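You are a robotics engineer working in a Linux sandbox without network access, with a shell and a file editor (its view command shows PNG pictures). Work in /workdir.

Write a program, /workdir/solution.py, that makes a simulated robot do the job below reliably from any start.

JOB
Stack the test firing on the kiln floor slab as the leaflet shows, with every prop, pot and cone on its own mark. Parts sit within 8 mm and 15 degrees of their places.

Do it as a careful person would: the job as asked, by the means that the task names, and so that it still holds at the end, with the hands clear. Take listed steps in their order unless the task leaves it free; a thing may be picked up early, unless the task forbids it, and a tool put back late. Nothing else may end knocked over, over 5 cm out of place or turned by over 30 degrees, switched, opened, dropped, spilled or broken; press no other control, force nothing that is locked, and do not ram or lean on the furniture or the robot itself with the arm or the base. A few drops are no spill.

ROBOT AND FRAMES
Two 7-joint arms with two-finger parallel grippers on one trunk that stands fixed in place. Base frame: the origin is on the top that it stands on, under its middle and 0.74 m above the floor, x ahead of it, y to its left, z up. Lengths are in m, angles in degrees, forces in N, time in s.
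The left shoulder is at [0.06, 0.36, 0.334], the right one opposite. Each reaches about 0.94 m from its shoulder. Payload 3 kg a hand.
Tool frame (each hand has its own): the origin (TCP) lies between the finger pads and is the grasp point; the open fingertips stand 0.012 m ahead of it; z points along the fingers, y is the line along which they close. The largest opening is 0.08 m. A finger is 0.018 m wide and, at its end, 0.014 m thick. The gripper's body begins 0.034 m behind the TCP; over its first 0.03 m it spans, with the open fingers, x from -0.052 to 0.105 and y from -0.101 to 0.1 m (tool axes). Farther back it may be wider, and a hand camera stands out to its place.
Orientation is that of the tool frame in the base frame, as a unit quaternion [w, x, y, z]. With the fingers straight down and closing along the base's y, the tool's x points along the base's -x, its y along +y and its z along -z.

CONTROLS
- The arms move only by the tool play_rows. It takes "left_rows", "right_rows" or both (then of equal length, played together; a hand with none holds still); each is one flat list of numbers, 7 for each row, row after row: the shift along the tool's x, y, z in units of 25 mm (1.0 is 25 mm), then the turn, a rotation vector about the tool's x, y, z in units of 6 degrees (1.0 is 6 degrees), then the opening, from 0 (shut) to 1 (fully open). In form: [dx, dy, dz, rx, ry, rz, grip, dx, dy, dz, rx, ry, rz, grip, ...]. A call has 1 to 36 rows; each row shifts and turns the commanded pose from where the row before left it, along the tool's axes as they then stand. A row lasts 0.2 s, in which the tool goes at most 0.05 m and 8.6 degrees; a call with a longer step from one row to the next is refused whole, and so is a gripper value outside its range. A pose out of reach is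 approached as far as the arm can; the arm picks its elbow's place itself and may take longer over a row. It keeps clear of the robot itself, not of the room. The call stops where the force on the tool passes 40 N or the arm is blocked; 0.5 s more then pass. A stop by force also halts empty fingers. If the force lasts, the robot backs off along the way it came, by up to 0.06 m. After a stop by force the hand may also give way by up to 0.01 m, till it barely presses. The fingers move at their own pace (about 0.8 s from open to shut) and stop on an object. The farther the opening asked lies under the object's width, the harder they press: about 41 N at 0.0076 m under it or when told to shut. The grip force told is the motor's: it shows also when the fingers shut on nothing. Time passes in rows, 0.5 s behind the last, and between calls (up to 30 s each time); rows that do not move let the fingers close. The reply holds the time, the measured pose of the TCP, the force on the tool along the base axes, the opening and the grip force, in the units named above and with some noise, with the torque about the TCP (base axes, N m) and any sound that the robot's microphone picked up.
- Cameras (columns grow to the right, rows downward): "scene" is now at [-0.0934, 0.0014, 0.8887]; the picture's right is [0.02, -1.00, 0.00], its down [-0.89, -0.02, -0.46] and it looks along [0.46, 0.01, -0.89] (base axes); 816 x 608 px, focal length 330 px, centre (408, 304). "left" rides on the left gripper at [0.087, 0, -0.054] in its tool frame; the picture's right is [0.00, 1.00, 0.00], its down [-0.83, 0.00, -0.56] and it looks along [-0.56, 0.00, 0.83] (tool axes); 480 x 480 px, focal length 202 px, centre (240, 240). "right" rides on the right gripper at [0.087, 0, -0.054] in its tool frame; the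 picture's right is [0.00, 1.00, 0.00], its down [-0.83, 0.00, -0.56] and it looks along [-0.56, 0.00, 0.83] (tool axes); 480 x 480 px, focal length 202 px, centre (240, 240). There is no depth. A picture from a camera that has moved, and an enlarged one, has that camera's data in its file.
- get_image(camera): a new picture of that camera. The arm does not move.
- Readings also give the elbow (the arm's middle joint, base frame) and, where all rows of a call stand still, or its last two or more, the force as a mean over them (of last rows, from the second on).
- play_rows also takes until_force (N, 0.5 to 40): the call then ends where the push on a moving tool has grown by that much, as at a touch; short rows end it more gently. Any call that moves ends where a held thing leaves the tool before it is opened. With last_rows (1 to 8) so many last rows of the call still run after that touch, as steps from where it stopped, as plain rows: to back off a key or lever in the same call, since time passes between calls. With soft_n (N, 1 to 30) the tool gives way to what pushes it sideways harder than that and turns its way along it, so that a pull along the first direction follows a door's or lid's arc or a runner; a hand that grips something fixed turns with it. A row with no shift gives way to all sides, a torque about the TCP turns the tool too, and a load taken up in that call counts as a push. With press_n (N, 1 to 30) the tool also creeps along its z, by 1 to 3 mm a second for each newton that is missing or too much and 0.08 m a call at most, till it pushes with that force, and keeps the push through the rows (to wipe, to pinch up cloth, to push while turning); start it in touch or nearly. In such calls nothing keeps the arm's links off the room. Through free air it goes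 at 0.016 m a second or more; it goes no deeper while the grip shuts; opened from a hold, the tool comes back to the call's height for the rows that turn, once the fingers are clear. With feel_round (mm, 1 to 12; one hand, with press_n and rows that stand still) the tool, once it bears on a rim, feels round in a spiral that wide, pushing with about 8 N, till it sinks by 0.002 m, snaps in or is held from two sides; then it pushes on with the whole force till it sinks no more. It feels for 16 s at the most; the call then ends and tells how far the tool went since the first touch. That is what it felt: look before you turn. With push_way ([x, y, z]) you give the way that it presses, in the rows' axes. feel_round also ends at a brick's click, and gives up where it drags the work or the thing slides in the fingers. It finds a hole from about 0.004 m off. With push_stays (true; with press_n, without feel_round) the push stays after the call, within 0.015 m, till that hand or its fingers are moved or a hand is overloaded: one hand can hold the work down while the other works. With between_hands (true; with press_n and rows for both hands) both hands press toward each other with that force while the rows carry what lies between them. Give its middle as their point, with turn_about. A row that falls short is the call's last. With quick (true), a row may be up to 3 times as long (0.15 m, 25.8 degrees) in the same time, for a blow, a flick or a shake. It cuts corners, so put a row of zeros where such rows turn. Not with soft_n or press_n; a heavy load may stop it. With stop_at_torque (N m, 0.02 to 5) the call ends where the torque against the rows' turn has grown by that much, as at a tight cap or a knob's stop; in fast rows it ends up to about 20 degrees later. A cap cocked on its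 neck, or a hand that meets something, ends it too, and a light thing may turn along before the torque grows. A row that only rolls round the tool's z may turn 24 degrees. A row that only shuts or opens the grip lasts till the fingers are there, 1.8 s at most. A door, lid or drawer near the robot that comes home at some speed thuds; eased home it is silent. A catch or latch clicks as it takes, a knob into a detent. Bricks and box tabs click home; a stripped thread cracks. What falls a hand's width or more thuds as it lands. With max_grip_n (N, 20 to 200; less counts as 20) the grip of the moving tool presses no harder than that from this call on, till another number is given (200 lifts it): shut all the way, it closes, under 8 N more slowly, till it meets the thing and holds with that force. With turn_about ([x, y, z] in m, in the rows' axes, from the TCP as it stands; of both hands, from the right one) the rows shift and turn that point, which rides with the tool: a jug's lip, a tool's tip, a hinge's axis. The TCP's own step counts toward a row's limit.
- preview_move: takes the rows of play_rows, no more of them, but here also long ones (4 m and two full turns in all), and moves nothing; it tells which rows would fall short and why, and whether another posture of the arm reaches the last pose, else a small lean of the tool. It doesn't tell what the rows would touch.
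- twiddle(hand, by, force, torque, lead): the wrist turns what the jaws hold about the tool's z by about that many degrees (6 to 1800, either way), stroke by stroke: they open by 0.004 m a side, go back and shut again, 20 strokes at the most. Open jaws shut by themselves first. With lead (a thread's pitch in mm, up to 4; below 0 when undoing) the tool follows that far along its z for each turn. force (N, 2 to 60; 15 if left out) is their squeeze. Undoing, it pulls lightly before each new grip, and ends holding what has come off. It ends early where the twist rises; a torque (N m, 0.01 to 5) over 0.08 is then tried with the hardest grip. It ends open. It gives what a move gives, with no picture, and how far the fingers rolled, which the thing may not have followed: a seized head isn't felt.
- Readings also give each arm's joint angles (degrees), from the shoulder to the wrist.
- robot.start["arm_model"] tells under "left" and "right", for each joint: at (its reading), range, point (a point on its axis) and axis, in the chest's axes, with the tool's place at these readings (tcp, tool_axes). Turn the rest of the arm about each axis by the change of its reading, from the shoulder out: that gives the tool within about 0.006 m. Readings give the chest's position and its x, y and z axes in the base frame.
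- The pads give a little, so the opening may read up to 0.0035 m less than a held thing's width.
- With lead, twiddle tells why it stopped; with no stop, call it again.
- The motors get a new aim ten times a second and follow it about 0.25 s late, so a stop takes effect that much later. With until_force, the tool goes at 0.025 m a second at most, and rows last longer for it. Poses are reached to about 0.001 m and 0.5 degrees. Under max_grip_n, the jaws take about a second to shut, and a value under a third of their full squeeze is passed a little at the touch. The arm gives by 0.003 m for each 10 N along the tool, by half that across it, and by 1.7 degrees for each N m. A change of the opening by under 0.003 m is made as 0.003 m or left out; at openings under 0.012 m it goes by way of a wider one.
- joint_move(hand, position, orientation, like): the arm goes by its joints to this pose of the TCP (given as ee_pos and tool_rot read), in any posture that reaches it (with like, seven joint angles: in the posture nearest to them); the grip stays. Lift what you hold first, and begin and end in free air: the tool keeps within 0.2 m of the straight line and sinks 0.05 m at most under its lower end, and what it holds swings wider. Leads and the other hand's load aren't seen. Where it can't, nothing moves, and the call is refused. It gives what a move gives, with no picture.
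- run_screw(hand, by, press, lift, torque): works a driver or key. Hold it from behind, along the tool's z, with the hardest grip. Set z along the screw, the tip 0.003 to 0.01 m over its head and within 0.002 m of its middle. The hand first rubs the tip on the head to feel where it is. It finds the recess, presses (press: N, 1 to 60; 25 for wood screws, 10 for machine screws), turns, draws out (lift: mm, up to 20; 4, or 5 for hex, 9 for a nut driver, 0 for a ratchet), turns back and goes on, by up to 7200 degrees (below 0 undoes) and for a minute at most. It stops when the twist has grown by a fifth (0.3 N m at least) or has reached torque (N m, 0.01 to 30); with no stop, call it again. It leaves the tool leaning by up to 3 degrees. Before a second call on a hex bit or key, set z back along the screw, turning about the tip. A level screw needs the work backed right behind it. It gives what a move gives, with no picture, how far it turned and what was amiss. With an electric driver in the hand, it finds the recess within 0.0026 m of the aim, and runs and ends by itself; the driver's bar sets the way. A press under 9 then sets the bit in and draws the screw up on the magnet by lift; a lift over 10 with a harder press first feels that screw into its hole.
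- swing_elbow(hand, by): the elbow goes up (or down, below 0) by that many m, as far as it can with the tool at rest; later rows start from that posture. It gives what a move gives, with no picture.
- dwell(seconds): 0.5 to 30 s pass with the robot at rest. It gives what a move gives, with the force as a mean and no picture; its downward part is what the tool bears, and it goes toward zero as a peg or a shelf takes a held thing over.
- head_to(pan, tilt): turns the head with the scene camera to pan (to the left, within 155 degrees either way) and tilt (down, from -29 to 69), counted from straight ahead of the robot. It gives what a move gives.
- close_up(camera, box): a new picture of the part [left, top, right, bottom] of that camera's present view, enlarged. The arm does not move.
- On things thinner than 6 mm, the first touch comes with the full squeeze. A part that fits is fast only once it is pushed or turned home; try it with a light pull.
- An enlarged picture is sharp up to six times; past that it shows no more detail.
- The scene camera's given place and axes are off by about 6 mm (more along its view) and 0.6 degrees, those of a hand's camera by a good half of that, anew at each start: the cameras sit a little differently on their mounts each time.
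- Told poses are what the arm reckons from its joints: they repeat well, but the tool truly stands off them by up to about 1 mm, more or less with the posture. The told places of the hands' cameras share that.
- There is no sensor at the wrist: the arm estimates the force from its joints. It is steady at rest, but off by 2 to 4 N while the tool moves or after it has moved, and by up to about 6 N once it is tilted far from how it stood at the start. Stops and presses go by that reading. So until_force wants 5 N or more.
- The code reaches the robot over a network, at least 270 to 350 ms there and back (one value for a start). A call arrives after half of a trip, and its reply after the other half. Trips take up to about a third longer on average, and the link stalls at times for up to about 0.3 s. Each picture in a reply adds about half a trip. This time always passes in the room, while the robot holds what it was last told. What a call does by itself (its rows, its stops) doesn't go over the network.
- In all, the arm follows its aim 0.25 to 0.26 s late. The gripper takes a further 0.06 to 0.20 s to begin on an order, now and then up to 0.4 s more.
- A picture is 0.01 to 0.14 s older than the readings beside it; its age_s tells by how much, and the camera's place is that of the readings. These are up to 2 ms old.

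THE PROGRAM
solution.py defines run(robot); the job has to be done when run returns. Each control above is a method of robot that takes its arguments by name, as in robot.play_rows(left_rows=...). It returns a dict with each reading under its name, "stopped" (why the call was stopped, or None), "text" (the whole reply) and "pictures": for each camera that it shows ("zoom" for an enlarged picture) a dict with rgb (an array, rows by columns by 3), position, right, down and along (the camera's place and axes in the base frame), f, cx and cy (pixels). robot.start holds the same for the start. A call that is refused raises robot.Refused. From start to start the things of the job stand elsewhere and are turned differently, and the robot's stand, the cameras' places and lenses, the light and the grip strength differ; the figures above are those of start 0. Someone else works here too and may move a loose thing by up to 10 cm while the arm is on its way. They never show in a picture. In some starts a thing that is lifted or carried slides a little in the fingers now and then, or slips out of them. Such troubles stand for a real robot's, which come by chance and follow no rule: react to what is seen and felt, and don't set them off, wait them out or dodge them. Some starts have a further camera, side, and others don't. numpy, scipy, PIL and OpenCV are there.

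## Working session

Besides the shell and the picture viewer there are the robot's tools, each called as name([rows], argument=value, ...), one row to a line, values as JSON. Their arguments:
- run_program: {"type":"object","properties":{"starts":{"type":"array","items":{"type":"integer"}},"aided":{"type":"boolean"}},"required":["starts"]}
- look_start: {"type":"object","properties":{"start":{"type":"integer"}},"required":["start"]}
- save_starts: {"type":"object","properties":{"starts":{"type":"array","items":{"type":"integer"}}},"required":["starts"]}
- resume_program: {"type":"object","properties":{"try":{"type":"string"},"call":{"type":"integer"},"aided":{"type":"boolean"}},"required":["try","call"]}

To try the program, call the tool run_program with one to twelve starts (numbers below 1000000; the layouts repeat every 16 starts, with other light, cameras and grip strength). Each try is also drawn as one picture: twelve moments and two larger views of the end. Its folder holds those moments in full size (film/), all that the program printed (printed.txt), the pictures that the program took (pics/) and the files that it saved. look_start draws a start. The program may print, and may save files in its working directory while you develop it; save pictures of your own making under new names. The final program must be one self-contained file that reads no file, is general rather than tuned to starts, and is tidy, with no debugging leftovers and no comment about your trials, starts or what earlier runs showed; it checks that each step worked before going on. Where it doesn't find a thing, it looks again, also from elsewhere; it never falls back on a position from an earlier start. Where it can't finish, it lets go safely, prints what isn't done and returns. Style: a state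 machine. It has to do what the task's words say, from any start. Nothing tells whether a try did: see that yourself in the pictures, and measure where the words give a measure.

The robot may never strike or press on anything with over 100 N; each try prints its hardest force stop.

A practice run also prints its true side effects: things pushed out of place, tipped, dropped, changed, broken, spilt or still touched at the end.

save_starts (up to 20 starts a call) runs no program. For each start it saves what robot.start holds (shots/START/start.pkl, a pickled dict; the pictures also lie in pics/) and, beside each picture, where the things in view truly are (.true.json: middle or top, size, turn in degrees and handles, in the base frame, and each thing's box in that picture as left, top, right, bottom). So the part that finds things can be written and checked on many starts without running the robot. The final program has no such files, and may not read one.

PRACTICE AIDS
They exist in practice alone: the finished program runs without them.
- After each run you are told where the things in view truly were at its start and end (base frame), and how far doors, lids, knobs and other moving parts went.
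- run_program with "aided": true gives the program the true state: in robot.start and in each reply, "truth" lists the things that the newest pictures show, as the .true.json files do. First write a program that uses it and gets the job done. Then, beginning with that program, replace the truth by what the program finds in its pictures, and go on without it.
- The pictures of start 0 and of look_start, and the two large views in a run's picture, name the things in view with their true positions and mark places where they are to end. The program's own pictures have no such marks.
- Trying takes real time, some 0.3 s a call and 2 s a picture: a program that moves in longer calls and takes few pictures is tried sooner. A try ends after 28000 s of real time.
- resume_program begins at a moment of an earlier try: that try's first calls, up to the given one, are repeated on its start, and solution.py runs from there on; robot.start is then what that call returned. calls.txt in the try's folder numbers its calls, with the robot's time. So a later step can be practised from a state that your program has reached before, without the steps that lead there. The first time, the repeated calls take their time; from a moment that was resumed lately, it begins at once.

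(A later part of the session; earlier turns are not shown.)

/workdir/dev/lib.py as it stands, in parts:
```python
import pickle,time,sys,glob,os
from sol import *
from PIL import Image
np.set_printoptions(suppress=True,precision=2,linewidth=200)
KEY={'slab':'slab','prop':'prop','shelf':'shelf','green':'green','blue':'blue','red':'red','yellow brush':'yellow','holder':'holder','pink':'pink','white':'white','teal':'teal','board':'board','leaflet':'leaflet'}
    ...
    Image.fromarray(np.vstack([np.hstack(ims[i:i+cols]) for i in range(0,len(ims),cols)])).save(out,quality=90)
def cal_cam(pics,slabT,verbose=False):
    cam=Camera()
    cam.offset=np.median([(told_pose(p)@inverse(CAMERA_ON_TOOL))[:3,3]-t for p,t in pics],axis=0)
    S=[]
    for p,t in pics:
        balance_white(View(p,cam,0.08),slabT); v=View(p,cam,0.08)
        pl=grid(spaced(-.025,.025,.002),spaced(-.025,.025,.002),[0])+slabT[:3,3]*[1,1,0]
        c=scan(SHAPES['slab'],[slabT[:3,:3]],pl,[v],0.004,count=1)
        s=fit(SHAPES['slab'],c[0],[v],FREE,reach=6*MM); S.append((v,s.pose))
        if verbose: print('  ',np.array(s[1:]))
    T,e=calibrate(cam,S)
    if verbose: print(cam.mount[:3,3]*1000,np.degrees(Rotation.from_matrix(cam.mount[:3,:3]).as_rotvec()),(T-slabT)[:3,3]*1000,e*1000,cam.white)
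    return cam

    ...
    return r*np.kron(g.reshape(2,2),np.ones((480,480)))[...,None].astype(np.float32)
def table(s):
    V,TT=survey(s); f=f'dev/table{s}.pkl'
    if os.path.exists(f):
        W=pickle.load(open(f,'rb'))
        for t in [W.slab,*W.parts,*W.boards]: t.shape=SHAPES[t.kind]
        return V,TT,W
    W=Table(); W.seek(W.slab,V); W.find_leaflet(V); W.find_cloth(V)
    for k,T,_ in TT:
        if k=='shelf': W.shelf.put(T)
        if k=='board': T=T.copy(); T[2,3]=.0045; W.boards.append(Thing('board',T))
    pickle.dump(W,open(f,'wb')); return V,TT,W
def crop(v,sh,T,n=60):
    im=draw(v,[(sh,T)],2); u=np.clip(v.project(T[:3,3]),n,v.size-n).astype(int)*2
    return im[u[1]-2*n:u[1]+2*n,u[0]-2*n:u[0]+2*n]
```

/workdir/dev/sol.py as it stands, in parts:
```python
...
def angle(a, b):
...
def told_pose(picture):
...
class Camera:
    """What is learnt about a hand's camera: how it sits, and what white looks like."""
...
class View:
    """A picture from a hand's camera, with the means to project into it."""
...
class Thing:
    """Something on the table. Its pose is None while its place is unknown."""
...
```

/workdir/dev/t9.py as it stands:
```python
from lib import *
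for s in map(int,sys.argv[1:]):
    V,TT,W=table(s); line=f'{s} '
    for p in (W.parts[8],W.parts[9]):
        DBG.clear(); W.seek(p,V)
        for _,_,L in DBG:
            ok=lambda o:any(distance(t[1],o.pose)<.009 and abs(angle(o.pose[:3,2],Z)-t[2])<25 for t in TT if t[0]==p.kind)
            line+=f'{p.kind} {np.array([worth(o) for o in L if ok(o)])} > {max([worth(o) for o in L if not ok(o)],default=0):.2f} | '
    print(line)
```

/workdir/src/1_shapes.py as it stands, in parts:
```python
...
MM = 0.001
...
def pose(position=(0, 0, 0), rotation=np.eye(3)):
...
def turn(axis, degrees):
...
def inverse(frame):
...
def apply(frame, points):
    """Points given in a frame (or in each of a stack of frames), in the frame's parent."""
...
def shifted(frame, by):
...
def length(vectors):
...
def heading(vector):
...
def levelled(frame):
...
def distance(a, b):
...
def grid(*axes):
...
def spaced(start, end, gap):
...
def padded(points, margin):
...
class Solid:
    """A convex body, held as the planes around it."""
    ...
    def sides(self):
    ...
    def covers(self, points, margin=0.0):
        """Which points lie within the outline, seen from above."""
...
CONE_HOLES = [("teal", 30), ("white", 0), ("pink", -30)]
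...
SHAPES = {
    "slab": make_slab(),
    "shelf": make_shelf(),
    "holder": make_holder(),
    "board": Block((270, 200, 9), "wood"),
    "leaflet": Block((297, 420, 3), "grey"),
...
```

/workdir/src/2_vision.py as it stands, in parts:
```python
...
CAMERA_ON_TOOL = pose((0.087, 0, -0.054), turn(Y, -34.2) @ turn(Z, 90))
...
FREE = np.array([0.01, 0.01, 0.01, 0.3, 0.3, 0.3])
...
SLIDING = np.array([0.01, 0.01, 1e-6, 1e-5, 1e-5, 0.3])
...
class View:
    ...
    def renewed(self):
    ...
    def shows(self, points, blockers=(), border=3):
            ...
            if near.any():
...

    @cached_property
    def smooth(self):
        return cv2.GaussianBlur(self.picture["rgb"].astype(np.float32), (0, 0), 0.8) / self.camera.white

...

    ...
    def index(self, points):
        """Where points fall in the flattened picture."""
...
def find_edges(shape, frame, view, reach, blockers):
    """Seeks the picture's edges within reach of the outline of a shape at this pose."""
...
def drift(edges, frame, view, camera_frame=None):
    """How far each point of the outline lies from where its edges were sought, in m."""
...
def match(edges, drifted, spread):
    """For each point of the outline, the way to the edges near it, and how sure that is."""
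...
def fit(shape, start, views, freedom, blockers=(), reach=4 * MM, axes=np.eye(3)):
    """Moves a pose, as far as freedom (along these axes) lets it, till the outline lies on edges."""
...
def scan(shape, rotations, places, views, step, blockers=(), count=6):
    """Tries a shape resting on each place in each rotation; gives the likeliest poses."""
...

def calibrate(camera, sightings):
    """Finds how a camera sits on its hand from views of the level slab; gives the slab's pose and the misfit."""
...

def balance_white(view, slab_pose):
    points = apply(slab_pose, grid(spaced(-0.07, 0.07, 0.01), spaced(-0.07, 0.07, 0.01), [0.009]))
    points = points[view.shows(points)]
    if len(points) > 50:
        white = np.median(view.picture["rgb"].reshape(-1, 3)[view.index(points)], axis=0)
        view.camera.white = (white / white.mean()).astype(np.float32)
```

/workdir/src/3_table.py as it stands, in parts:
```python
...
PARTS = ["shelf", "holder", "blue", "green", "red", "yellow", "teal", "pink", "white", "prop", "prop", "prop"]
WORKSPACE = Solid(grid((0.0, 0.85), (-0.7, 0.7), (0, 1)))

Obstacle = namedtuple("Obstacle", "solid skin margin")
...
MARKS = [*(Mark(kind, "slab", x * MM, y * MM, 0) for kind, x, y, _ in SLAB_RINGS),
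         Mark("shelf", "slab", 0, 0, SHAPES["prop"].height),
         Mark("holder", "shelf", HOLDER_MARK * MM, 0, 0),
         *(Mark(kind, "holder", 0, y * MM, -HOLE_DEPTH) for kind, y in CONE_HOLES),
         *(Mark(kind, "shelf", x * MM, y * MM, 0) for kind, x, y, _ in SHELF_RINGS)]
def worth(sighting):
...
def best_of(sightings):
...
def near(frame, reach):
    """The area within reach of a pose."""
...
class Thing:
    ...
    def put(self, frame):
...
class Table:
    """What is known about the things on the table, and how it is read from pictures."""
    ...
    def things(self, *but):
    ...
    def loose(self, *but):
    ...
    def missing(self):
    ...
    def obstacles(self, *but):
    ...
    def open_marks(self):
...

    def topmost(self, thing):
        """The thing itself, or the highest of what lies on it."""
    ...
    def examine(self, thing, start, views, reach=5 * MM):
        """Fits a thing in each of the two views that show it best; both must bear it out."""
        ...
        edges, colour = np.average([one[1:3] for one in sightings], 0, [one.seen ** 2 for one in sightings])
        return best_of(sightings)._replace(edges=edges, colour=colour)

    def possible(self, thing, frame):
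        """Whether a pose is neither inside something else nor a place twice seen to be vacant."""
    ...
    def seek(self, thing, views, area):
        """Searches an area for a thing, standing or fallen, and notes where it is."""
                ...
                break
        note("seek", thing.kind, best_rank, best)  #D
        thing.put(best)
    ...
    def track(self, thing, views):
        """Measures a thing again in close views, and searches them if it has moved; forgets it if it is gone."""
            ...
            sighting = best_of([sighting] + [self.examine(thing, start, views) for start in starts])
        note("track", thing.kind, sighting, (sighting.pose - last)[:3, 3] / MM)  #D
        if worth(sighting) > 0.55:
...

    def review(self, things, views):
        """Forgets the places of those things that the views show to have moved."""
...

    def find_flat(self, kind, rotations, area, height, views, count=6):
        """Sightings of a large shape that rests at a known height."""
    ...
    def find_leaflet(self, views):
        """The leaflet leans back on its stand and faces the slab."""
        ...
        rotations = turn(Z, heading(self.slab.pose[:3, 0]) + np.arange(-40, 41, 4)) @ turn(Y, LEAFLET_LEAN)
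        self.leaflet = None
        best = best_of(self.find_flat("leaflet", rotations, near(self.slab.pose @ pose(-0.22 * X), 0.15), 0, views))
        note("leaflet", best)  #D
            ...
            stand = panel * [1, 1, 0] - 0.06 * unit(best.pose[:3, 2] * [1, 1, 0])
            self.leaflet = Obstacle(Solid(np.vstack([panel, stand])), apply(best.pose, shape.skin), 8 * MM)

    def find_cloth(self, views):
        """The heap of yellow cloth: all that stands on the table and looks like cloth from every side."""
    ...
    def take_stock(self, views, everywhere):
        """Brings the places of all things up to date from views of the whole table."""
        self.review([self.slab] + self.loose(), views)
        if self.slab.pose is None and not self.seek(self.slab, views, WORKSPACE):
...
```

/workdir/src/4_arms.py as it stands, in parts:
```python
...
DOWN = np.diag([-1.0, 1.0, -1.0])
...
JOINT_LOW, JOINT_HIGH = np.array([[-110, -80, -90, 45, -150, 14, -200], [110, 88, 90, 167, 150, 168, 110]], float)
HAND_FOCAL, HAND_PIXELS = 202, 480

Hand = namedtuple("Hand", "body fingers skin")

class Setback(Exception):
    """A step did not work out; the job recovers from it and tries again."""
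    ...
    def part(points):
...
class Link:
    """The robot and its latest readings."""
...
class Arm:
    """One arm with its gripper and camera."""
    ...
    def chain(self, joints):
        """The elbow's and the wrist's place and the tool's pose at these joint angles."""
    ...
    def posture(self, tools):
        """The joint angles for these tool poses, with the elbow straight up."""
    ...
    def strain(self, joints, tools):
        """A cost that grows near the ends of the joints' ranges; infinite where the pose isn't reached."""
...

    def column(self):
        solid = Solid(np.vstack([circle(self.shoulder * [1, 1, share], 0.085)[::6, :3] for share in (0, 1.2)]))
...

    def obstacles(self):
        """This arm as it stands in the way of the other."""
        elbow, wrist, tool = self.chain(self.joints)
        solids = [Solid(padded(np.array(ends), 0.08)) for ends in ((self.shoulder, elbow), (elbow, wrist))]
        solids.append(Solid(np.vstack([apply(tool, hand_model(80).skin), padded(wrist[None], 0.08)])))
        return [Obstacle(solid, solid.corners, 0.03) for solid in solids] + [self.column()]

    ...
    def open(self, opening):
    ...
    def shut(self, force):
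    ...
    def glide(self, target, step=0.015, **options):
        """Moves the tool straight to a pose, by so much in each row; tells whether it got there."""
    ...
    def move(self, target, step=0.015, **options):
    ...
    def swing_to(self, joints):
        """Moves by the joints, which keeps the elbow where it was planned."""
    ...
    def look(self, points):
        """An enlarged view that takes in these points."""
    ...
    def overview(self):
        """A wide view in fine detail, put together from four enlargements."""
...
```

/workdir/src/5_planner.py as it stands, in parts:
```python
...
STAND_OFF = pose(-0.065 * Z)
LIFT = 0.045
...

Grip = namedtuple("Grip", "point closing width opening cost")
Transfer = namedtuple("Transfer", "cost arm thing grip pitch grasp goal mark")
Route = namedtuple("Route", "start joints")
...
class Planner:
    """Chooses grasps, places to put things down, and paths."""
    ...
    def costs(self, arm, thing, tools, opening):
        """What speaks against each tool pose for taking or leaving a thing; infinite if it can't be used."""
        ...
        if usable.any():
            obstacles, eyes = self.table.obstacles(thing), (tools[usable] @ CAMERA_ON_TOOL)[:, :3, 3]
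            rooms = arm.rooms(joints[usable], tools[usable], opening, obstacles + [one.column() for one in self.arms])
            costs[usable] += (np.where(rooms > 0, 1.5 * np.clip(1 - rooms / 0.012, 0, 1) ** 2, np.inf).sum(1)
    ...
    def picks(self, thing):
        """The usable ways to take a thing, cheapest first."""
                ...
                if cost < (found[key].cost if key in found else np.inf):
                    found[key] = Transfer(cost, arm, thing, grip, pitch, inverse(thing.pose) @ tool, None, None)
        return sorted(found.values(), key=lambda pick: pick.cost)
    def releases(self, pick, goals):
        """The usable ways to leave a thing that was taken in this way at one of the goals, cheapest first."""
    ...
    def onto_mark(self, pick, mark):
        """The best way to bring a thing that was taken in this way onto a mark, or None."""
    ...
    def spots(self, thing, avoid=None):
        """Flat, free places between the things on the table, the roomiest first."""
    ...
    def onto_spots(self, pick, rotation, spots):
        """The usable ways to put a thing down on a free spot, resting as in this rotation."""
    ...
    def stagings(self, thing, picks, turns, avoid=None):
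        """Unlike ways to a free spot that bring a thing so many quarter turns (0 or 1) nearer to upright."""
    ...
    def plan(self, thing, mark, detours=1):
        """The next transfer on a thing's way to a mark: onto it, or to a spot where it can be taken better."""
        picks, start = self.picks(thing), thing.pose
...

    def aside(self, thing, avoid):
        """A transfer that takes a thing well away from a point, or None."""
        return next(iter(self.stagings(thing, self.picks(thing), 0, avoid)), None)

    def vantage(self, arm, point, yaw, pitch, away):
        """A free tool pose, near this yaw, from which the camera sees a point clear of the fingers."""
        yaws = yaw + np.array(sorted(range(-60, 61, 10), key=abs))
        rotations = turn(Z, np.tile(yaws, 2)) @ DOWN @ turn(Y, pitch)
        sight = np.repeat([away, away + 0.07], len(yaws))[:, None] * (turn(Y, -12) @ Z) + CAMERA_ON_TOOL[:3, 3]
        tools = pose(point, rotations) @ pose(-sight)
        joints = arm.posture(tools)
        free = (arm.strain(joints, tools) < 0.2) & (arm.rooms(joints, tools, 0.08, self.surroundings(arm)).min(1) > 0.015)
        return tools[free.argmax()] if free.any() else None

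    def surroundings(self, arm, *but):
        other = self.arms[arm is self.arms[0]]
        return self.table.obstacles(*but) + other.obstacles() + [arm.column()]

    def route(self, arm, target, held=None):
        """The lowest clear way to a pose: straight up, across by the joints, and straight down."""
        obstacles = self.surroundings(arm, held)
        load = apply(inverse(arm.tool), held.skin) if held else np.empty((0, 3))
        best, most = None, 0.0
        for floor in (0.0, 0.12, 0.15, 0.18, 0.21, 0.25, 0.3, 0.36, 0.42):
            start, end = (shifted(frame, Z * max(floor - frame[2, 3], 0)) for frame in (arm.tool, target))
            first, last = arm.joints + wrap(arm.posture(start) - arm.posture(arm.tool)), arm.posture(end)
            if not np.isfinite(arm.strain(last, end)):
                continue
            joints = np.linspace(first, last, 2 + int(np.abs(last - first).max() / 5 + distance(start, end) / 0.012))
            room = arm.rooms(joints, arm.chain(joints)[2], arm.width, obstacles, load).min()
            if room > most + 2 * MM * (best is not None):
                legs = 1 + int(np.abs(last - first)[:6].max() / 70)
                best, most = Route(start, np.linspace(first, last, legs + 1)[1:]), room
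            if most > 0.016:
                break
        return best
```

```bash
cd /workdir && cat > src/6_job.py <<'EOF'


# ---------------------------------------------------------------- the job

# Where the left hand surveys from; the right hand's places are mirrored. Each further search takes the next pair.
STATIONS = [(PARKING, (0.535, 0.15, 0.42)), ((0.4, 0.38, 0.4), (0.37, 0.05, 0.38)), ((0.66, 0.36, 0.37), (0.65, 0.08, 0.36))]
MOST_SETBACKS = 14
MOST_SEARCHES = 2 * len(STATIONS)
MOST_STEPS = 400


class State(Enum):
    SURVEY = auto()
    CALIBRATE = auto()
    TAKE_STOCK = auto()
    CHOOSE = auto()
    APPROACH = auto()
    GRASP = auto()
    CARRY = auto()
    SET_DOWN = auto()
    CHECK = auto()
    INSPECT = auto()
    RECOVER = auto()
    FINISH = auto()
    DONE = auto()


class Job:
    """The state machine. Each state is the method of its name, which returns the next state."""

    def __init__(self, robot):
        link = Link(robot)
        self.arms = [Arm(link, "left"), Arm(link, "right")]
        self.table = Table()
        self.planner = Planner(self.table, self.arms)
        self.views = []
        self.calibrated = False
        self.transfer = None
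        self.origin = None      # where the thing in the hand was taken from; None while the hands are empty
        self.unfound = []
        self.searches = self.setbacks = 0

    def run(self):
        state, steps = State.SURVEY, 0
        while state is not State.DONE:
            steps += 1
            if steps > MOST_STEPS or self.setbacks > MOST_SETBACKS:
                state = State.FINISH
            enter(self, state)  #D
            try:
                state = getattr(self, state.name.lower())()
            except Setback as setback:
                print(f"Setback: {setback}")
                note("SETBACK", setback)  #D
                self.setbacks += 1
                state = State.RECOVER

    # ---- states

    def survey(self):
        """Takes views of the whole table, and finds in them what the arms must keep clear of."""
        self.views = []
        for arm in sorted(self.arms, key=lambda arm: arm.tool[2, 3]):
            for station in STATIONS[self.searches % len(STATIONS)][::-1]:
                self.travel(arm, arm.station(station))
                self.views.append(arm.overview())
        if self.calibrated:
            return State.TAKE_STOCK
        if self.table.seek(self.table.slab, self.views, WORKSPACE) and self.table.find_leaflet(self.views):
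            return State.CALIBRATE
        self.searches += 1
        return State.SURVEY if self.searches < MOST_SEARCHES else State.FINISH

    def calibrate(self):
        """Finds how each hand's camera sits, from three views of the slab's rings."""
        table, slab = self.table, self.table.slab
        for arm in self.arms:
            views = []
            for yaw, pitch in ((-70, 0), (0, 20), (70, 0)):
                self.travel(arm, self.planner.vantage(arm, slab.pose, yaw, pitch, 0.235))
                views.append(arm.look(padded(slab.skin, 0.012)))
            frame, misfit = calibrate(views, slab.pose)
            note("calibrated", arm.name, frame, misfit / MM, arm.camera.mount, arm.camera.white)  #D
            if misfit > 0.5 * MM:
                raise Setback(f"the {arm.name} camera's views of the slab disagree")
            slab.put(frame)
        self.views = [view.renewed() for view in self.views]
        table.find_leaflet(self.views)
        table.find_cloth(self.views)
        self.calibrated = True
        return State.TAKE_STOCK

    def take_stock(self):
        """Finds the parts; while one is missing, it is looked for from the other stations."""
        self.table.take_stock(self.views, everywhere=self.searches > 0)
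        self.views, self.unfound = [], self.table.missing()
        self.searches = self.searches + 1 if self.unfound else 0
        return State.SURVEY if self.searches % len(STATIONS) else State.CHOOSE

    def choose(self):
        """Plans the next transfer for the first of the leaflet's steps that is still open."""
        table = self.table
        if not table.open_marks():
            return State.INSPECT
        if any(thing not in self.unfound for thing in table.missing()):
            return State.SURVEY
        mark = table.open_marks()[0]
        if table.slab.pose is None or not table.spares(mark):
            return State.SURVEY if self.searches < MOST_SEARCHES else State.FINISH
        self.transfer = self.planner.next_transfer(mark)
        note("transfer", self.transfer)  #D
        if self.transfer is None:
            raise Setback(f"no way was found to bring the {NAMES[mark.kind]} to its mark")
        return State.APPROACH

    def approach(self):
        """Brings the open hand over the thing, and checks that all is as planned."""
        table, (arm, thing, grip, grasp) = self.table, self.transfer[:4]
        planned = thing.pose
        arm.open(grip.opening)
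        self.travel(arm, planned @ grasp @ STAND_OFF)
        if not self.look_over(arm, thing):
            return State.SURVEY
        usable = np.isfinite(self.planner.costs(arm, thing, (thing.pose @ grasp)[None], grip.opening)[0])
        moved = length(apply(planned, thing.shape.skin) - thing.skin).max()
        return State.GRASP if usable and moved < 0.012 and table.missing() == self.unfound else State.CHOOSE

    def grasp(self):
        """Takes the thing, lifts it, and measures how it sits in the fingers."""
        arm, thing, grip, grasp = self.transfer[:4]
        hover = arm.tool
        arm.move(thing.pose @ grasp @ STAND_OFF)
        if not arm.glide(thing.pose @ grasp, 5 * MM, until_force=10):
            arm.glide(hover)
            raise Setback(f"the hand met something on its way to the {NAMES[thing.kind]}")
        arm.shut(200 if thing is self.table.shelf else 20)
        note("width", arm.width / MM, grip.width / MM)  #D
        if not self.grips():
            self.let_go()
            raise Setback(f"the fingers did not close on the {NAMES[thing.kind]}")
        self.origin = thing.pose
        arm.move(shifted(arm.tool, LIFT * Z), 0.01)
        self.measure_held()
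        return State.CARRY

    def carry(self):
        """Brings the thing over its goal, or over a free spot if it can't be left there as it is held."""
        way = self.planner.delivery(self.transfer, self.origin)
        note("delivery", way)  #D
        if way is None:
            raise Setback(f"no way was found to put the {NAMES[self.transfer.thing.kind]} down")
        self.transfer = way
        self.travel(way.arm, shifted(way.goal @ way.grasp, LIFT * Z), way.thing)
        return State.SET_DOWN

    def set_down(self):
        """Lowers the thing by sight and by touch, and lets go once it is seen to be down."""
        arm, thing, mark = self.transfer.arm, self.transfer.thing, self.transfer.mark
        sunk = max(-mark.rise, 0) if mark else 0
        self.measure_held()
        self.measure_goal()
        for _ in range(5):
            if not self.planner.releases(self.transfer, self.transfer.goal[None]):
                arm.move(shifted(arm.tool, LIFT * Z))
                self.measure_held()
                return State.CARRY
            arm.glide(shifted(self.transfer.goal @ self.transfer.grasp, (sunk + 5 * MM) * Z), 5 * MM, until_force=8)
            self.measure_held()
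            if sunk:
                self.measure_goal()
                arm.glide(shifted(self.transfer.goal @ self.transfer.grasp, (sunk + 2 * MM) * Z))
            arm.glide(shifted(self.transfer.goal @ self.transfer.grasp, 0.3 * MM * Z), 1.5 * MM, until_force=6)
            self.measure_held()
            off = (thing.pose - self.transfer.goal)[:3, 3]
            note("down", off / MM, arm.link.readings[arm.name + "_wrist_force"])  #D
            if length(off[:2]) < 3 * MM and off[2] < 2.5 * MM + sunk / 5:
                self.let_go()
                thing.put(self.transfer.goal)
                return State.CHECK
        raise Setback(f"the {NAMES[thing.kind]} did not go down on its place")

    def check(self):
        """Measures where the thing has ended; if it is off its mark, that step stays open."""
        return State.CHOOSE if self.look_over(self.transfer.arm, self.transfer.thing) else State.INSPECT

    def inspect(self):
        """Looks at the stack from two sides."""
        table = self.table
        if table.seated():
            arm, middle = self.transfer.arm if self.transfer else self.arms[0], shifted(table.slab.pose, 0.06 * Z)
            views = []
            for yaw in (-130, 130):
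                self.travel(arm, self.planner.vantage(arm, middle, yaw, -30, 0.25))
                views.append(arm.look(padded(np.vstack([thing.skin for thing in table.seated()]), 0.01)))
            table.review(table.seated(), views)
        return State.SURVEY if table.open_marks() else State.FINISH

    def recover(self):
        """Frees the hands, and then has everything looked at again."""
        if self.origin is not None:
            arm, thing = self.transfer[:2]
            if self.grips() and self.transfer.goal is not self.origin:
                self.transfer = self.transfer._replace(goal=self.origin, mark=None)
                arm.move(shifted(arm.tool, LIFT * Z))
                self.measure_held()
                return State.CARRY
            self.abandon()
            thing.put(None)
        return State.INSPECT

    def finish(self):
        """Clears the hands away and tells what, if anything, is left undone."""
        try:
            if self.origin is not None:
                self.abandon()
            for arm in sorted(self.arms, key=lambda arm: arm.tool[2, 3]):
                self.travel(arm, arm.station(PARKING))
        except Setback as setback:
            print(f"The hands could not be cleared away: {setback}")
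        undone = ", ".join(NAMES[mark.kind] for mark in self.table.open_marks())
        print(f"Not done; not on their marks: {undone}." if undone else "The test firing is stacked.")
        return State.DONE

    # ---- what the states share

    def travel(self, arm, target, held=None):
        """Takes an arm to a pose by a clear way, once the other one is parked."""
        other = self.planner.other(arm)
        for mover, goal, load in ((other, other.station(PARKING), None), (arm, target, held)):
            if length(apply(mover.tool - goal, 0.1 * np.eye(3))).max() > 3 * MM:
                route = self.planner.route(mover, goal, load)
                if distance(mover.tool, route.start) > 1 * MM:
                    mover.move(route.start, 0.025)
                for joints in route.joints:
                    mover.swing_to(joints)
                mover.move(goal, 0.025)

    def look_over(self, arm, thing):
        """Measures a thing from close by and checks what stands around it; tells whether it was found."""
        views = [arm.look(padded(thing.skin, reach)) for reach in (0.012, 0.13)]
        found = self.table.track(thing, views)
        self.table.review(self.table.loose(thing), views[1:], within=0.25)
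        return found

    def grips(self):
        return abs(self.transfer.arm.width + 1.5 * MM - self.transfer.grip.width) < min(7 * MM, 0.4 * self.transfer.grip.width)

    def measure_held(self):
        """Finds the held thing's pose in the hand, where it may have slid."""
        arm, thing, _, grasp = self.transfer[:4]
        if arm.width < 2 * MM:
            raise Setback(f"the {NAMES[thing.kind]} slipped out of the fingers")
        thing.put(arm.tool @ inverse(grasp))
        if not self.table.follow(thing, arm.look(padded(thing.skin, 0.01))):
            raise Setback(f"the {NAMES[thing.kind]} is not seen in the hand")
        self.transfer = self.transfer._replace(grasp=inverse(thing.pose) @ arm.tool)

    def measure_goal(self):
        """Finds the mark again from where the hand now stands."""
        table, (arm, thing, _, _, goal, mark) = self.table, self.transfer[:6]
        if mark:
            support = table.support(mark)
            if not table.realign(support, arm.look(padded(support.skin, 8 * MM))):
                raise Setback(f"the {NAMES[support.kind]} is no longer where it was")
            fresh = table.goal(mark)
            self.transfer = self.transfer._replace(goal=pose(fresh[:3, 3], goal[:3, :3]) if thing.shape.round else fresh)

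    def let_go(self):
        arm = self.transfer.arm
        arm.open(max(self.transfer.grip.opening, arm.width + 4 * MM))
        self.origin = None
        arm.move(arm.tool @ STAND_OFF, 0.01)

    def abandon(self):
        """Lowers what the hand still holds till it rests on something, and leaves it there."""
        arm = self.transfer.arm
        if arm.width > 2 * MM:
            arm.glide(shifted(arm.tool, (0.014 - arm.tool[2, 3]) * Z), 3 * MM, until_force=7)
            self.let_go()
        self.origin = None


def run(robot):
    Job(robot).run()
EOF
python3 - <<'EOF'
import re
def sub(f,a,b,n=1):
    s=open(f).read(); assert s.count(a)>=1,(f,a); open(f,'w').write(s.replace(a,b) if n==0 else s.replace(a,b,n))
# vision: calibrate takes views
s=open('src/2_vision.py').read()
i=s.index('def calibrate(')
s=s[:i]+'''def balance_white(view, slab_pose):
    points = apply(slab_pose, grid(spaced(-0.07, 0.07, 0.01), spaced(-0.07, 0.07, 0.01), [0.009]))
    points = points[view.shows(points)]
    if len(points) > 50:
        white = np.median(view.picture["rgb"].reshape(-1, 3)[view.index(points)], axis=0)
        view.camera.white = (white / white.mean()).astype(np.float32)


def calibrate(views, rough):
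    """Finds how a camera sits on its hand from its views of the level slab; gives the slab's pose and the misfit."""
    slab, camera = SHAPES["slab"], views[0].camera
    places = grid(*[spaced(-0.025, 0.025, 2 * MM)] * 2, [0]) + rough[:3, 3] * [1, 1, 0]
    balance_white(views[1], rough)
    matches = []
    for view in (view.renewed() for view in views):
        for lead in scan(slab, [levelled(rough)[:3, :3]], places, [view], 4 * MM, count=1):
            sighting = fit(slab, lead, [view], FREE, reach=6 * MM)
            note("cal", sighting)  #D
            if sighting.edges > 0.5:
                edges = find_edges(slab, sighting.pose, view, 1 * MM, ())
                matches.append((view, edges, *match(edges, 0, 0.5 * MM)))
    if len(matches) < len(views):
        return rough, np.inf

    def unpack(values):
        return (pose(values[:3], Rotation.from_rotvec(values[3:6]).as_matrix()),
                pose([*values[6:8], slab.height / 2], turn(Z, np.degrees(values[8]))))

    def errors(values):
        mount, frame = unpack(values)
        parts = [((drift(edges, frame, view, view.told @ mount) - way) * edges.weights)[sureness > 0.5]
                 for view, edges, way, sureness in matches]
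        return np.concatenate(parts + [values[:6] * 0.05]) / MM

    guess = np.r_[np.zeros(6), rough[:2, 3], np.radians(heading(rough[:3, 0]))]
    result = least_squares(errors, guess, loss="soft_l1", f_scale=0.5, x_scale=0.01)
    camera.mount, frame = unpack(result.x)
    return frame, np.median(np.abs(result.fun)) * MM
'''
open('src/2_vision.py','w').write(s)

f='src/3_table.py'
sub(f,'WORKSPACE = ','''NAMES = {"slab": "slab", "shelf": "shelf", "holder": "cone holder", "prop": "prop", "blue": "blue beaker", "green": "green vase",
         "red": "red pot", "yellow": "yellow jar", **{colour: colour + " cone" for colour, _ in CONE_HOLES}}
WORKSPACE = ''')
sub(f,'''    def topmost(self''','''    def seated(self):
        return list(filter(None, map(self.holder_of, MARKS)))

    def spares(self, mark):
        """The parts that could go on a mark, the nearest first."""
        parts = [part for part in self.loose(*self.seated()) if part.kind == mark.kind]
        return sorted(parts, key=lambda part: distance(part.pose, self.goal(mark)))

    def topmost(self''')
s=open(f).read()
i=s.index('    def review('); j=s.index('    def find_flat(')
s=s[:i]+'''    def follow(self, thing, view):
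        """Measures a thing that is held in the view's own hand; tells whether it is there."""
        last, blockers = thing.pose, self.blockers(thing)
        sighting = fit(thing.shape, last, [view], FREE, blockers, 3 * MM)
        if worth(sighting) < 0.8:
            slides = [pose(x * MM * X + z * MM * Z, turn(Y, tip)) for x, z, tip in grid((-5, 0, 5), (-4, 0, 5, 10), (-15, 0, 15))]
            sighting = best_of([sighting] + [fit(thing.shape, view.tool @ slide @ inverse(view.tool) @ last, [view], FREE, blockers)
                                             for slide in slides])
        note("follow", thing.kind, sighting, (inverse(view.tool) @ (sighting.pose - last))[:3, 3] / MM, error(thing, sighting.pose))  #D
        if worth(sighting) > 0.4:
            thing.put(sighting.pose)
        return worth(sighting) > 0.4

    def review(self, things, views, within=1.0):
        """Forgets the places of those things that views from within this distance show to have moved."""
        for thing in things:
            sighting = self.examine(thing, thing.pose, [view for view in views if distance(view.frame, thing.pose) < within])
            if sighting.seen > 0.7 and worth(sighting) < 0.6: note("review", thing.kind, sighting)  #D
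            if sighting.seen > 0.7 and (worth(sighting) < 0.42 or distance(sighting.pose, thing.pose) > 8 * MM):
                note("gone", thing.kind, sighting, distance(sighting.pose, thing.pose) / MM, error(thing, thing.pose))  #D
                thing.put(None)

    def realign(self, support, view):
        """Corrects the whole stack by a new measure of a support; tells whether that may still be in its place."""
        sighting = fit(support.shape, support.pose, [view], SLIDING, self.blockers(support))
        note("realign", support.kind, sighting, (sighting.pose - support.pose)[:3, 3] / MM, error(support, sighting.pose))  #D
        if worth(sighting) > 0.5:
            change = sighting.pose @ inverse(support.pose)
            for thing in [self.slab] + [part for part in self.loose() if self.slab.solid.covers(part.pose[None, :3, 3])[0]]:
                thing.put(change @ thing.pose)
        return worth(sighting) > 0.35 or sighting.seen < 0.4

'''+s[j:]
s=s.replace('''        self.leaflet = None
        best = best_of(self.find_flat("leaflet", rotations, near(self.slab.pose @ pose(-0.22 * X), 0.15), 0, views))''','''        known, self.leaflet = self.leaflet, None
        best = best_of(self.find_flat("leaflet", rotations, near(self.slab.pose @ pose(-0.22 * X), 0.15), 0, views))''')
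s=s.replace('''            self.leaflet = Obstacle(Solid(np.vstack([panel, stand])), apply(best.pose, shape.skin), 8 * MM)
''','''            known = Obstacle(Solid(np.vstack([panel, stand])), apply(best.pose, shape.skin), 8 * MM)
        self.leaflet = known
        return known is not None
''')
s=s.replace('self.review([self.slab] + self.loose(), views)','self.review(self.things(*self.boards, *self.seated()), views)')
s=s.replace('note("seek", thing.kind, best_rank, best)','note("seek", thing.kind, best_rank, best, error(thing, best))')
s=s.replace('(sighting.pose - last)[:3, 3] / MM)  #D','(sighting.pose - last)[:3, 3] / MM, error(thing, sighting.pose))  #D')
open(f,'w').write(s)

f='src/4_arms.py'
sub(f,'HAND_FOCAL, HAND_PIXELS = 202, 480\n','HAND_FOCAL, HAND_PIXELS = 202, 480\nPARKING = (0.535, 0.5, 0.42)\n')
sub(f,'''    def obstacles(self):
        """This arm as it stands in the way of the other."""
        elbow, wrist, tool = self.chain(self.joints)''','''    def station(self, place):
        """The pose at a place, mirrored for the right arm, in which the camera overlooks the table."""
        return pose(np.multiply(place, (1, self.side, 1)), DOWN @ turn(Y, 20))

    @cached_property
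    def parked(self):
        """This arm, when parked, as obstacles for the other."""
        elbow, wrist, tool = self.chain(self.posture(self.station(PARKING)))''')
sub(f,'    def column(self):','    @cached_property\n    def column(self):')
sub(f,'[self.column()]','[self.column]')

f='src/5_planner.py'
sub(f,'"cost arm thing grip pitch grasp goal mark"','"arm thing grip grasp goal mark pitch cost"')
sub(f,'Transfer(cost, arm, thing, grip, pitch, inverse(thing.pose) @ tool, None, None)','Transfer(arm, thing, grip, inverse(thing.pose) @ tool, None, None, pitch, cost)')
sub(f,'''            obstacles, eyes = self.table.obstacles(thing), (tools[usable] @ CAMERA_ON_TOOL)[:, :3, 3]
            rooms = arm.rooms(joints[usable], tools[usable], opening, obstacles + [one.column() for one in self.arms])''','''            obstacles, eyes = self.surroundings(arm, thing), (tools[usable] @ CAMERA_ON_TOOL)[:, :3, 3]
            rooms = arm.rooms(joints[usable], tools[usable], opening, obstacles)''')
s=open(f).read()
i=s.index('    def aside('); j=s.index('    def route(')
s=s[:i]+'''    def aside(self, thing, avoid):
        """A transfer that takes a thing, or what lies on it, well away from a pose; or None."""
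        thing = self.table.topmost(thing)
        return next(iter(self.stagings(thing, self.picks(thing), 0, avoid[:3, 3])), None)

    def next_transfer(self, mark):
        """What to move next so that a mark is filled: its part, or something that is in the way."""
        table, spares = self.table, self.table.spares(mark)
        intruder = table.intruder(spares[0], mark)
        if intruder:
            return self.aside(intruder, table.slab.pose)
        ways = (self.plan(thing, mark) if table.topmost(thing) is thing else self.aside(thing, thing.pose)
                for thing in spares if not table.intruder(thing, mark))
        neighbours = sorted(table.loose(spares[0], *table.seated()), key=lambda other: distance(other.pose, spares[0].pose))
        clearings = (self.aside(other, spares[0].pose) for other in neighbours if distance(other.pose, spares[0].pose) < 0.12)
        return next(filter(None, ways), None) or next(filter(None, clearings), None)

    def delivery(self, held, origin):
        """The way to leave a thing as it now sits in the hand: at its goal, else on a free spot or where it was."""
        way = self.onto_mark(held, held.mark) if held.mark else next(iter(self.releases(held, held.goal[None])), None)
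        if way:
            return way._replace(goal=way.goal if held.mark else held.goal)
        ways = self.onto_spots(held, held.goal[:3, :3], self.spots(held.thing))
        return next(iter(ways or self.releases(held._replace(mark=None), origin[None])), None)

    def vantage(self, arm, frame, yaw, pitch, away):
        """A free tool pose, near this yaw from a frame's own, from which the camera sees its origin clear of the fingers."""
        yaws = heading(frame[:3, 0]) + yaw + np.array(sorted(range(-60, 61, 10), key=abs))
        choices = grid((away, away + 0.07), (pitch, pitch / 3), yaws)
        sight = choices[:, :1] * (turn(Y, -12) @ Z) + CAMERA_ON_TOOL[:3, 3]
        tools = pose(frame[:3, 3], turn(Z, choices[:, 2]) @ DOWN @ turn(Y, choices[:, 1])) @ pose(-sight)
        joints = arm.posture(tools)
        free = (arm.strain(joints, tools) < 0.2) & (arm.rooms(joints, tools, 0.08, self.surroundings(arm)).min(1) > 0.015)
        if not free.any():
            raise Setback(f"the {arm.name} hand has no room to look at the slab")
        return tools[free.argmax()]

    def other(self, arm):
        return self.arms[arm is self.arms[0]]

    def surroundings(self, arm, *but):
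        unknown = [] if self.table.leaflet else [UNSEEN]
        return self.table.obstacles(*but) + unknown + self.other(arm).parked + [arm.column]

'''+s[j:]
s=s.replace('''                break
        return best
''','''                break
        note("route", arm.name, best and best.start[2, 3], most / MM)  #D
        if best is None:
            raise Setback(f"no clear way was found for the {arm.name} arm")
        return best
''')
s=s.replace('''
Grip = namedtuple(''','''# Till the table has been seen, the arms keep above everything that may stand on it.
UNSEEN = Obstacle(Solid(grid((0.0, 1.0), (-1, 1), (0, 0.2))), np.zeros((1, 3)), 0.0)

Grip = namedtuple(''')
open(f,'w').write(s)
EOF
python3 - <<'EOF'
import pickle,glob,numpy as np
for f in sorted(glob.glob('/workdir/shots/*/start.pkl'),key=lambda f:int(f.split('/')[-2])):
    d=pickle.load(open(f,'rb')); print(f.split('/')[-2],np.round(d['left_ee_pos'],2),np.round(d['right_ee_pos'],2),np.round(d['left_tool_rot'],1),np.round(d['right_tool_rot'],1))
EOF
```

```text
0 [0.5  0.28 0.34] [ 0.65 -0.23  0.26] [-0.  0.  1.  0.] [0. 0. 1. 0.]
1 [0.63 0.23 0.24] [ 0.62 -0.19  0.27] [0. 0. 1. 0.] [0. 0. 1. 0.]
2 [0.58 0.36 0.25] [ 0.59 -0.15  0.3 ] [ 0. -0.  1.  0.] [0. 0. 1. 0.]
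3 [0.57 0.36 0.24] [ 0.61 -0.14  0.26] [0. 0. 1. 0.] [0. 0. 1. 0.]
4 [0.5  0.23 0.25] [ 0.61 -0.32  0.27] [0. 0. 1. 0.] [0. 0. 1. 0.]
5 [0.57 0.34 0.27] [ 0.62 -0.17  0.29] [ 0. -0.  1.  0.] [ 0. -0.  1.  0.]
6 [0.57 0.36 0.32] [ 0.57 -0.25  0.28] [ 0. -0.  1.  0.] [0. 0. 1. 0.]
7 [0.61 0.34 0.32] [ 0.55 -0.1   0.27] [0. 0. 1. 0.] [0. 0. 1. 0.]
8 [0.56 0.28 0.29] [ 0.61 -0.15  0.33] [0. 0. 1. 0.] [0. 0. 1. 0.]
9 [0.53 0.41 0.25] [ 0.57 -0.08  0.29] [0. 0. 1. 0.] [0. 0. 1. 0.]
10 [0.46 0.23 0.32] [ 0.57 -0.11  0.26] [0. 0. 1. 0.] [0. 0. 1. 0.]
11 [0.55 0.34 0.34] [ 0.55 -0.07  0.27] [0. 0. 1. 0.] [-0. -0.  1. -0.]
12 [0.48 0.24 0.27] [ 0.63 -0.14  0.25] [0. 0. 1. 0.] [ 0. -0.  1.  0.]
13 [0.55 0.29 0.33] [ 0.66 -0.23  0.27] [0. 0. 1. 0.] [0. 0. 1. 0.]
14 [0.54 0.27 0.29] [ 0.52 -0.14  0.25] [ 0. -0.  1.  0.] [ 0.  0.  1. -0.]
15 [0.57 0.31 0.3 ] [ 0.64 -0.16  0.28] [0. 0. 1. 0.] [0. 0. 1. 0.]
16 [0.51 0.36 0.33] [ 0.53 -0.11  0.32] [0. 0. 1. 0.] [0. 0. 1. 0.]
17 [0.46 0.23 0.32] [ 0.52 -0.19  0.35] [0. 0. 1. 0.] [0. 0. 1. 0.]
18 [0.56 0.29 0.24] [ 0.5  -0.19  0.25] [0. 0. 1. 0.] [0. 0. 1. 0.]
20 [0.51 0.2  0.31] [ 0.5  -0.26  0.26] [0. 0. 1. 0.] [0. 0. 1. 0.]
25 [0.46 0.24 0.33] [ 0.58 -0.12  0.27] [-0.  0.  1.  0.] [0. 0. 1. 0.]
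26 [0.55 0.41 0.25] [ 0.51 -0.15  0.25] [-0.  0.  1.  0.] [0. 0. 1. 0.]
27 [0.57 0.36 0.27] [ 0.56 -0.09  0.28] [0. 0. 1. 0.] [ 0. -0.  1. -0.]
32 [0.51 0.35 0.33] [ 0.52 -0.1   0.35] [ 0. -0.  1.  0.] [0. 0. 1. 0.]
41 [0.48 0.35 0.27] [ 0.55 -0.1   0.33] [0. 0. 1. 0.] [0. 0. 1. 0.]
48 [0.49 0.27 0.29] [ 0.55 -0.1   0.27] [ 0. -0.  1. -0.] [ 0. -0.  1.  0.]
57 [0.54 0.37 0.33] [ 0.61 -0.1   0.27] [-0.  0.  1.  0.] [0. 0. 1. 0.]
100 [0.54 0.2  0.24] [ 0.47 -0.22  0.29] [-0.  0.  1.  0.] [0. 0. 1. 0.]
1000 [0.5  0.23 0.34] [ 0.61 -0.18  0.32] [-0.  0.  1.  0.] [0. 0. 1. 0.]
5003 [0.46 0.35 0.34] [ 0.67 -0.13  0.33] [0. 0. 1. 0.] [0. 0. 1. 0.]
77777 [0.5  0.22 0.34] [ 0.65 -0.23  0.29] [0. 0. 1. 0.] [0. 0. 1. 0.]
123456 [0.5  0.27 0.28] [ 0.6  -0.18  0.33] [0. 0. 1. 0.] [0. 0. 1. 0.]
```

```bash
cd /workdir && python3 - <<'EOF'
def sub(f,a,b):
    s=open(f).read(); assert s.count(a)==1,(f,a,s.count(a)); open(f,'w').write(s.replace(a,b))
f='src/5_planner.py'
sub(f,'''# Till the table has been seen, the arms keep above everything that may stand on it.
UNSEEN = Obstacle(Solid(grid((0.0, 1.0), (-1, 1), (0, 0.2))), np.zeros((1, 3)), 0.0)
''','')
sub(f,'''        unknown = [] if self.table.leaflet else [UNSEEN]
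''','')
sub(f,' + unknown + ',' + ')
f='src/6_job.py'
sub(f,'    SURVEY = auto()\n','    RISE = auto()\n    SURVEY = auto()\n')
sub(f,'state, steps = State.SURVEY, 0','state, steps = State.RISE, 0')
sub(f,'''    def survey(self):''','''    def rise(self):
        """Lifts the hands above anything that may stand on the table."""
        for arm in self.arms:
            arm.move(shifted(arm.tool, (PARKING[2] - arm.tool[2, 3]) * Z), 0.025)
        return State.SURVEY

    def survey(self):''')
EOF
cat > dev/edit.py <<'EOF'
def sub(f,a,b):
    import glob
    f=glob.glob(f'/workdir/src/{f}*.py')[0] if len(str(f))==1 else f
    s=open(f).read(); assert s.count(a)==1,(f,a,s.count(a)); open(f,'w').write(s.replace(a,b))
EOF
cat > src/7_dev.py <<'EOF'


import time as _time, pickle as _pickle
_DEV = {"job": None, "log": None, "truth": {}, "calls": 0, "pics": 0, "echo": False}
_KEY = {'slab': 'slab', 'prop': 'prop', 'shelf': 'shelf', 'green': 'green', 'blue': 'blue', 'red': 'red', 'yellow brush': 'yellow', 'holder': 'holder', 'pink': 'pink', 'white': 'white', 'teal': 'teal'}


def _fmt(a):
    if isinstance(a, Sighting):
        return f"<{_fmt(a.pose)} e{a.edges:.2f} c{a.colour:.2f} s{a.seen:.2f}>"
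    if isinstance(a, Transfer):
        return f"<{a.arm.name} {a.thing.kind} cost {a.cost:.1f} pitch {a.pitch} at {_fmt(a.grip.point / MM)} open {a.grip.opening / MM:.0f} goal {_fmt(a.goal)} {'MARK' if a.mark else 'spot'}>"
    if isinstance(a, np.ndarray) and a.shape == (4, 4):
        t = angle(a[:3, 2], Z)
        return f"({a[0, 3] / MM:.1f} {a[1, 3] / MM:.1f} {a[2, 3] / MM:.1f} yaw{heading(a[:3, 0]):.0f} tilt{t:.1f}" + (f"@{heading(a[:3, 2]):.0f})" if t > 3 else ")")
    if isinstance(a, (np.ndarray, list)):
        return "[" + " ".join(f"{x:.1f}" for x in np.ravel(a)) + "]"
    if isinstance(a, (float, np.floating)):
        return f"{a:.2f}"
    return str(a)


def note(*a):
    line = f"{_time.time() % 100000:7.1f} c{_DEV['calls']} p{_DEV['pics']} " + " ".join(map(_fmt, a))
    if _DEV["echo"]:
        print(line)
    elif _DEV["job"]:
        _DEV["log"] = _DEV["log"] or open("log.txt", "w")
        print(line, file=_DEV["log"], flush=True)


def enter(job, state):
    _DEV["job"] = job
    note("==", state.name)
    if state.name in ("CHOOSE", "RECOVER", "TAKE_STOCK", "CARRY"):
        t = job.table
        _DEV.setdefault("states", []).append(dict(call=_DEV["calls"], state=state.name, poses=[(x.kind, x.pose) for x in (t.slab, *t.parts, *t.boards)],
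            fixed=[o and (o.solid.corners, o.skin, o.margin) for o in (t.leaflet, t.cloth, t.battens)], home=t.shelf_home,
            cams=[dict(vars(a.camera)) for a in job.arms], readings={k: v for k, v in job.arms[0].link.readings.items() if k not in ("pictures",)}))
        _pickle.dump(_DEV["states"], open("states.pkl", "wb"))


def error(thing, frame):
    if frame is None or not _DEV["truth"]:
        return ""
    c = [t for t in _DEV["truth"] if next((v for k, v in _KEY.items() if k in t["name"]), None) == thing.kind]
    if not c:
        return "ERR ?"
    t = min(c, key=lambda t: length(frame[:3, 3] - t["centre"]))
    return f"ERR{_fmt((frame[:3, 3] - t['centre']) / MM)} tilt {t.get('tilt', 0)}"


_call = Link.call


def _logged(self, control, **arguments):
    _DEV["calls"] += 1
    reply = _call(self, control, **arguments)
    if control == "close_up":
        _DEV["pics"] += 1
        _DEV.setdefault("widths", {})[_DEV["pics"]] = self.readings[arguments["camera"] + "_width"]
    if reply.get("truth"):
        names = {t["name"] for t in reply["truth"]}
        _DEV["truth"] = list(reply["truth"]) + [t for t in _DEV["truth"] if t["name"] not in names or "prop" in t["name"]][:60]
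    return reply


Link.call = _logged
EOF
cat > build.sh <<'EOF'
# sh build.sh -> dev build (with log); sh build.sh final -> without the debug lines
cd /workdir; cat src/[1-7]*.py > dev/sol.py
if [ "$1" = final ]; then cat src/[1-6]*.py | grep -v '#D$' > solution.py; else cp dev/sol.py solution.py; fi
EOF
sh build.sh; rm dev/table*.pkl dev/t8.py dev/t9.py
python3 - <<'EOF'
s=open('/workdir/dev/lib.py').read()
i=s.index('def cal_cam'); j=s.index('def survey')
s=s[:i]+'''def cal_cam(pics,slabT,verbose=False):
    cam=Camera()
    cam.offset=np.median([(told_pose(p)@inverse(CAMERA_ON_TOOL))[:3,3]-t for p,t in pics],axis=0)
    T,e=calibrate([View(p,cam,0.08) for p,t in pics],slabT)
    if verbose: print(cam.mount[:3,3]*1000,np.degrees(Rotation.from_matrix(cam.mount[:3,:3]).as_rotvec()),(T-slabT)[:3,3]*1000,e*1000,cam.white)
    return cam

'''+s[j:]
i=s.index('def table'); j=s.index('def crop')
s=s[:i]+'''def pack(t):
    return dict(poses=[(x.kind, x.pose) for x in (t.slab, *t.parts, *t.boards)],fixed=[o and (o.solid.corners, o.skin, o.margin) for o in (t.leaflet, t.cloth, t.battens)], home=t.shelf_home)
def unpack(d):
    W=Table()
    for t,(k,T) in zip([W.slab,*W.parts],d['poses']): t.put(T)
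    W.boards=[Thing(k,T) for k,T in d['poses'][13:]]
    W.leaflet,W.cloth,W.battens=[o and Obstacle(Solid(o[0]),o[1],o[2]) for o in d['fixed']]; W.shelf_home=d['home']
    return W
def table(s):
    f=f'dev/table{s}.pkl'
    if not os.path.exists(f):
        V,TT=survey(s); W=Table(); W.seek(W.slab,V,WORKSPACE); W.find_leaflet(V); W.find_cloth(V); W.take_stock(V,False)
        pickle.dump(pack(W),open(f,'wb'))
    return unpack(pickle.load(open(f,'rb')))
class Fake:
    def __init__(s,start): s.start=start
def planner(W,readings):
    L=Link(Fake(readings)); arms=[Arm(L,'left'),Arm(L,'right')]; return Planner(W,arms)
def teleport(arm,T):
    R=arm.link.readings; *v,w=Rotation.from_matrix(T[:3,:3]).as_quat()
    R[arm.name+'_ee_pos']=T[:3,3].copy(); R[arm.name+'_tool_rot']=[w,*v]; R[arm.name+'_joint angles']=arm.posture(T)
'''+s[j:]
s=s.replace('from sol import *','from sol import *\nimport sol\nfrom sol import _fmt as fmt, _DEV as DEV')
open('/workdir/dev/lib.py','w').write(s)
EOF
cat > dev/t8.py <<'EOF'
from lib import *
DEV['echo']=len(sys.argv)==2
for s in map(int,sys.argv[1:]):
    DEV['truth']=pickle.load(open(f'runs/007_start{s}/data.pkl','rb'))['truth']
    t=time.time(); W=table(s); print(s,round(time.time()-t),len(W.boards),' '.join(f'{p.kind}:{error(p,p.pose)[3:].split(" tilt")[0]}' for p in W.parts))
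EOF
python3 dev/t8.py 9
```

```text
 9078.3 c0 p0 cal <(456.0 20.7 12.3 yaw8 tilt0.7) e0.99 c1.00 s0.99>
 9078.3 c0 p0 cal <(460.1 24.0 11.1 yaw8 tilt0.6) e0.99 c1.00 s1.00>
 9078.4 c0 p0 cal <(456.6 28.0 12.2 yaw8 tilt0.4) e0.99 c1.00 s0.99>
 9078.5 c0 p0 cal <(456.3 24.6 9.8 yaw8 tilt0.7) e0.99 c1.00 s0.99>
 9078.5 c0 p0 cal <(456.3 25.6 9.6 yaw8 tilt0.6) e0.99 c1.00 s1.00>
 9078.6 c0 p0 cal <(454.4 26.3 9.8 yaw8 tilt0.5) e0.99 c1.00 s0.99>
 9083.8 c0 p0 seek slab 0.86 (454.5 23.9 9.0 yaw8 tilt0.0) ERR[-0.5 -1.1 -0.0] tilt 0
 9084.3 c0 p0 leaflet <(252.9 26.8 130.6 yaw-2 tilt61.0@-2) e0.81 c1.00 s0.38>
 9090.0 c0 p0 battens <(458.5 -239.4 29.9 yaw0 tilt0.0) e0.93 c0.94 s1.00>
 9091.0 c0 p0 board 0.89 <(499.3 -238.3 4.5 yaw0 tilt0.0) e0.64 c1.00 s1.00>
 9098.4 c0 p0 board 1.00 <(515.3 246.6 4.5 yaw0 tilt0.0) e0.73 c0.95 s1.00>
 9103.0 c0 p0 seek holder 0.86 (661.2 302.7 13.6 yaw14 tilt15.6@3) ERR[-0.8 -1.3 -0.4] tilt 16
 9103.4 c0 p0 seek blue 0.91 (462.7 256.4 29.0 yaw0 tilt0.0) ERR[-0.3 -0.6 -0.0] tilt 0
 9104.6 c0 p0 seek green 0.75 (590.8 399.0 17.1 yaw83 tilt84.7@88) ERR[-0.2 -2.0 1.1] tilt 84
 9105.0 c0 p0 seek red 0.79 (608.9 -6.1 19.0 yaw0 tilt0.0) ERR[-0.1 1.9 -0.0] tilt 0
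 9106.2 c0 p0 seek yellow 0.78 (698.3 193.0 17.0 yaw177 tilt92.3@-4) ERR[-0.7 0.0 2.0] tilt 94
 9106.5 c0 p0 seek teal 0.92 (615.8 192.5 37.0 yaw0 tilt0.0) ERR[-0.2 -0.5 -0.0] tilt 0
 9106.8 c0 p0 seek pink 0.94 (615.3 247.4 37.0 yaw-0 tilt0.0) ERR[-0.7 -0.6 -0.0] tilt 0
 9107.6 c0 p0 seek white 0.86 (614.5 302.6 37.0 yaw-0 tilt0.0) ERR[-0.5 -0.4 -0.0] tilt 0
 9108.5 c0 p0 seek prop 0.66 (612.8 -226.8 39.0 yaw0 tilt0.0) ERR[0.8 2.2 -0.0] tilt 0
 9109.5 c0 p0 seek prop 0.62 (594.3 -379.1 30.0 yaw-0 tilt0.0) ERR[-0.7 1.9 -0.0] tilt 0
 9110.5 c0 p0 seek prop 0.61 (671.5 -410.8 30.0 yaw0 tilt0.0) ERR[2.5 2.2 -0.0] tilt 0
9 32 2 shelf:[0.5 0.6 -3.1] holder:[-0.8 -1.3 -0.4] blue:[-0.3 -0.6 -0.0] green:[-0.2 -2.0 1.1] red:[-0.1 1.9 -0.0] yellow:[-0.7 0.0 2.0] teal:[-0.2 -0.5 -0.0] pink:[-0.7 -0.6 -0.0] white:[-0.5 -0.4 -0.0] prop:[0.8 2.2 -0.0] prop:[-0.7 1.9 -0.0] prop:[2.5 2.2 -0.0]
```

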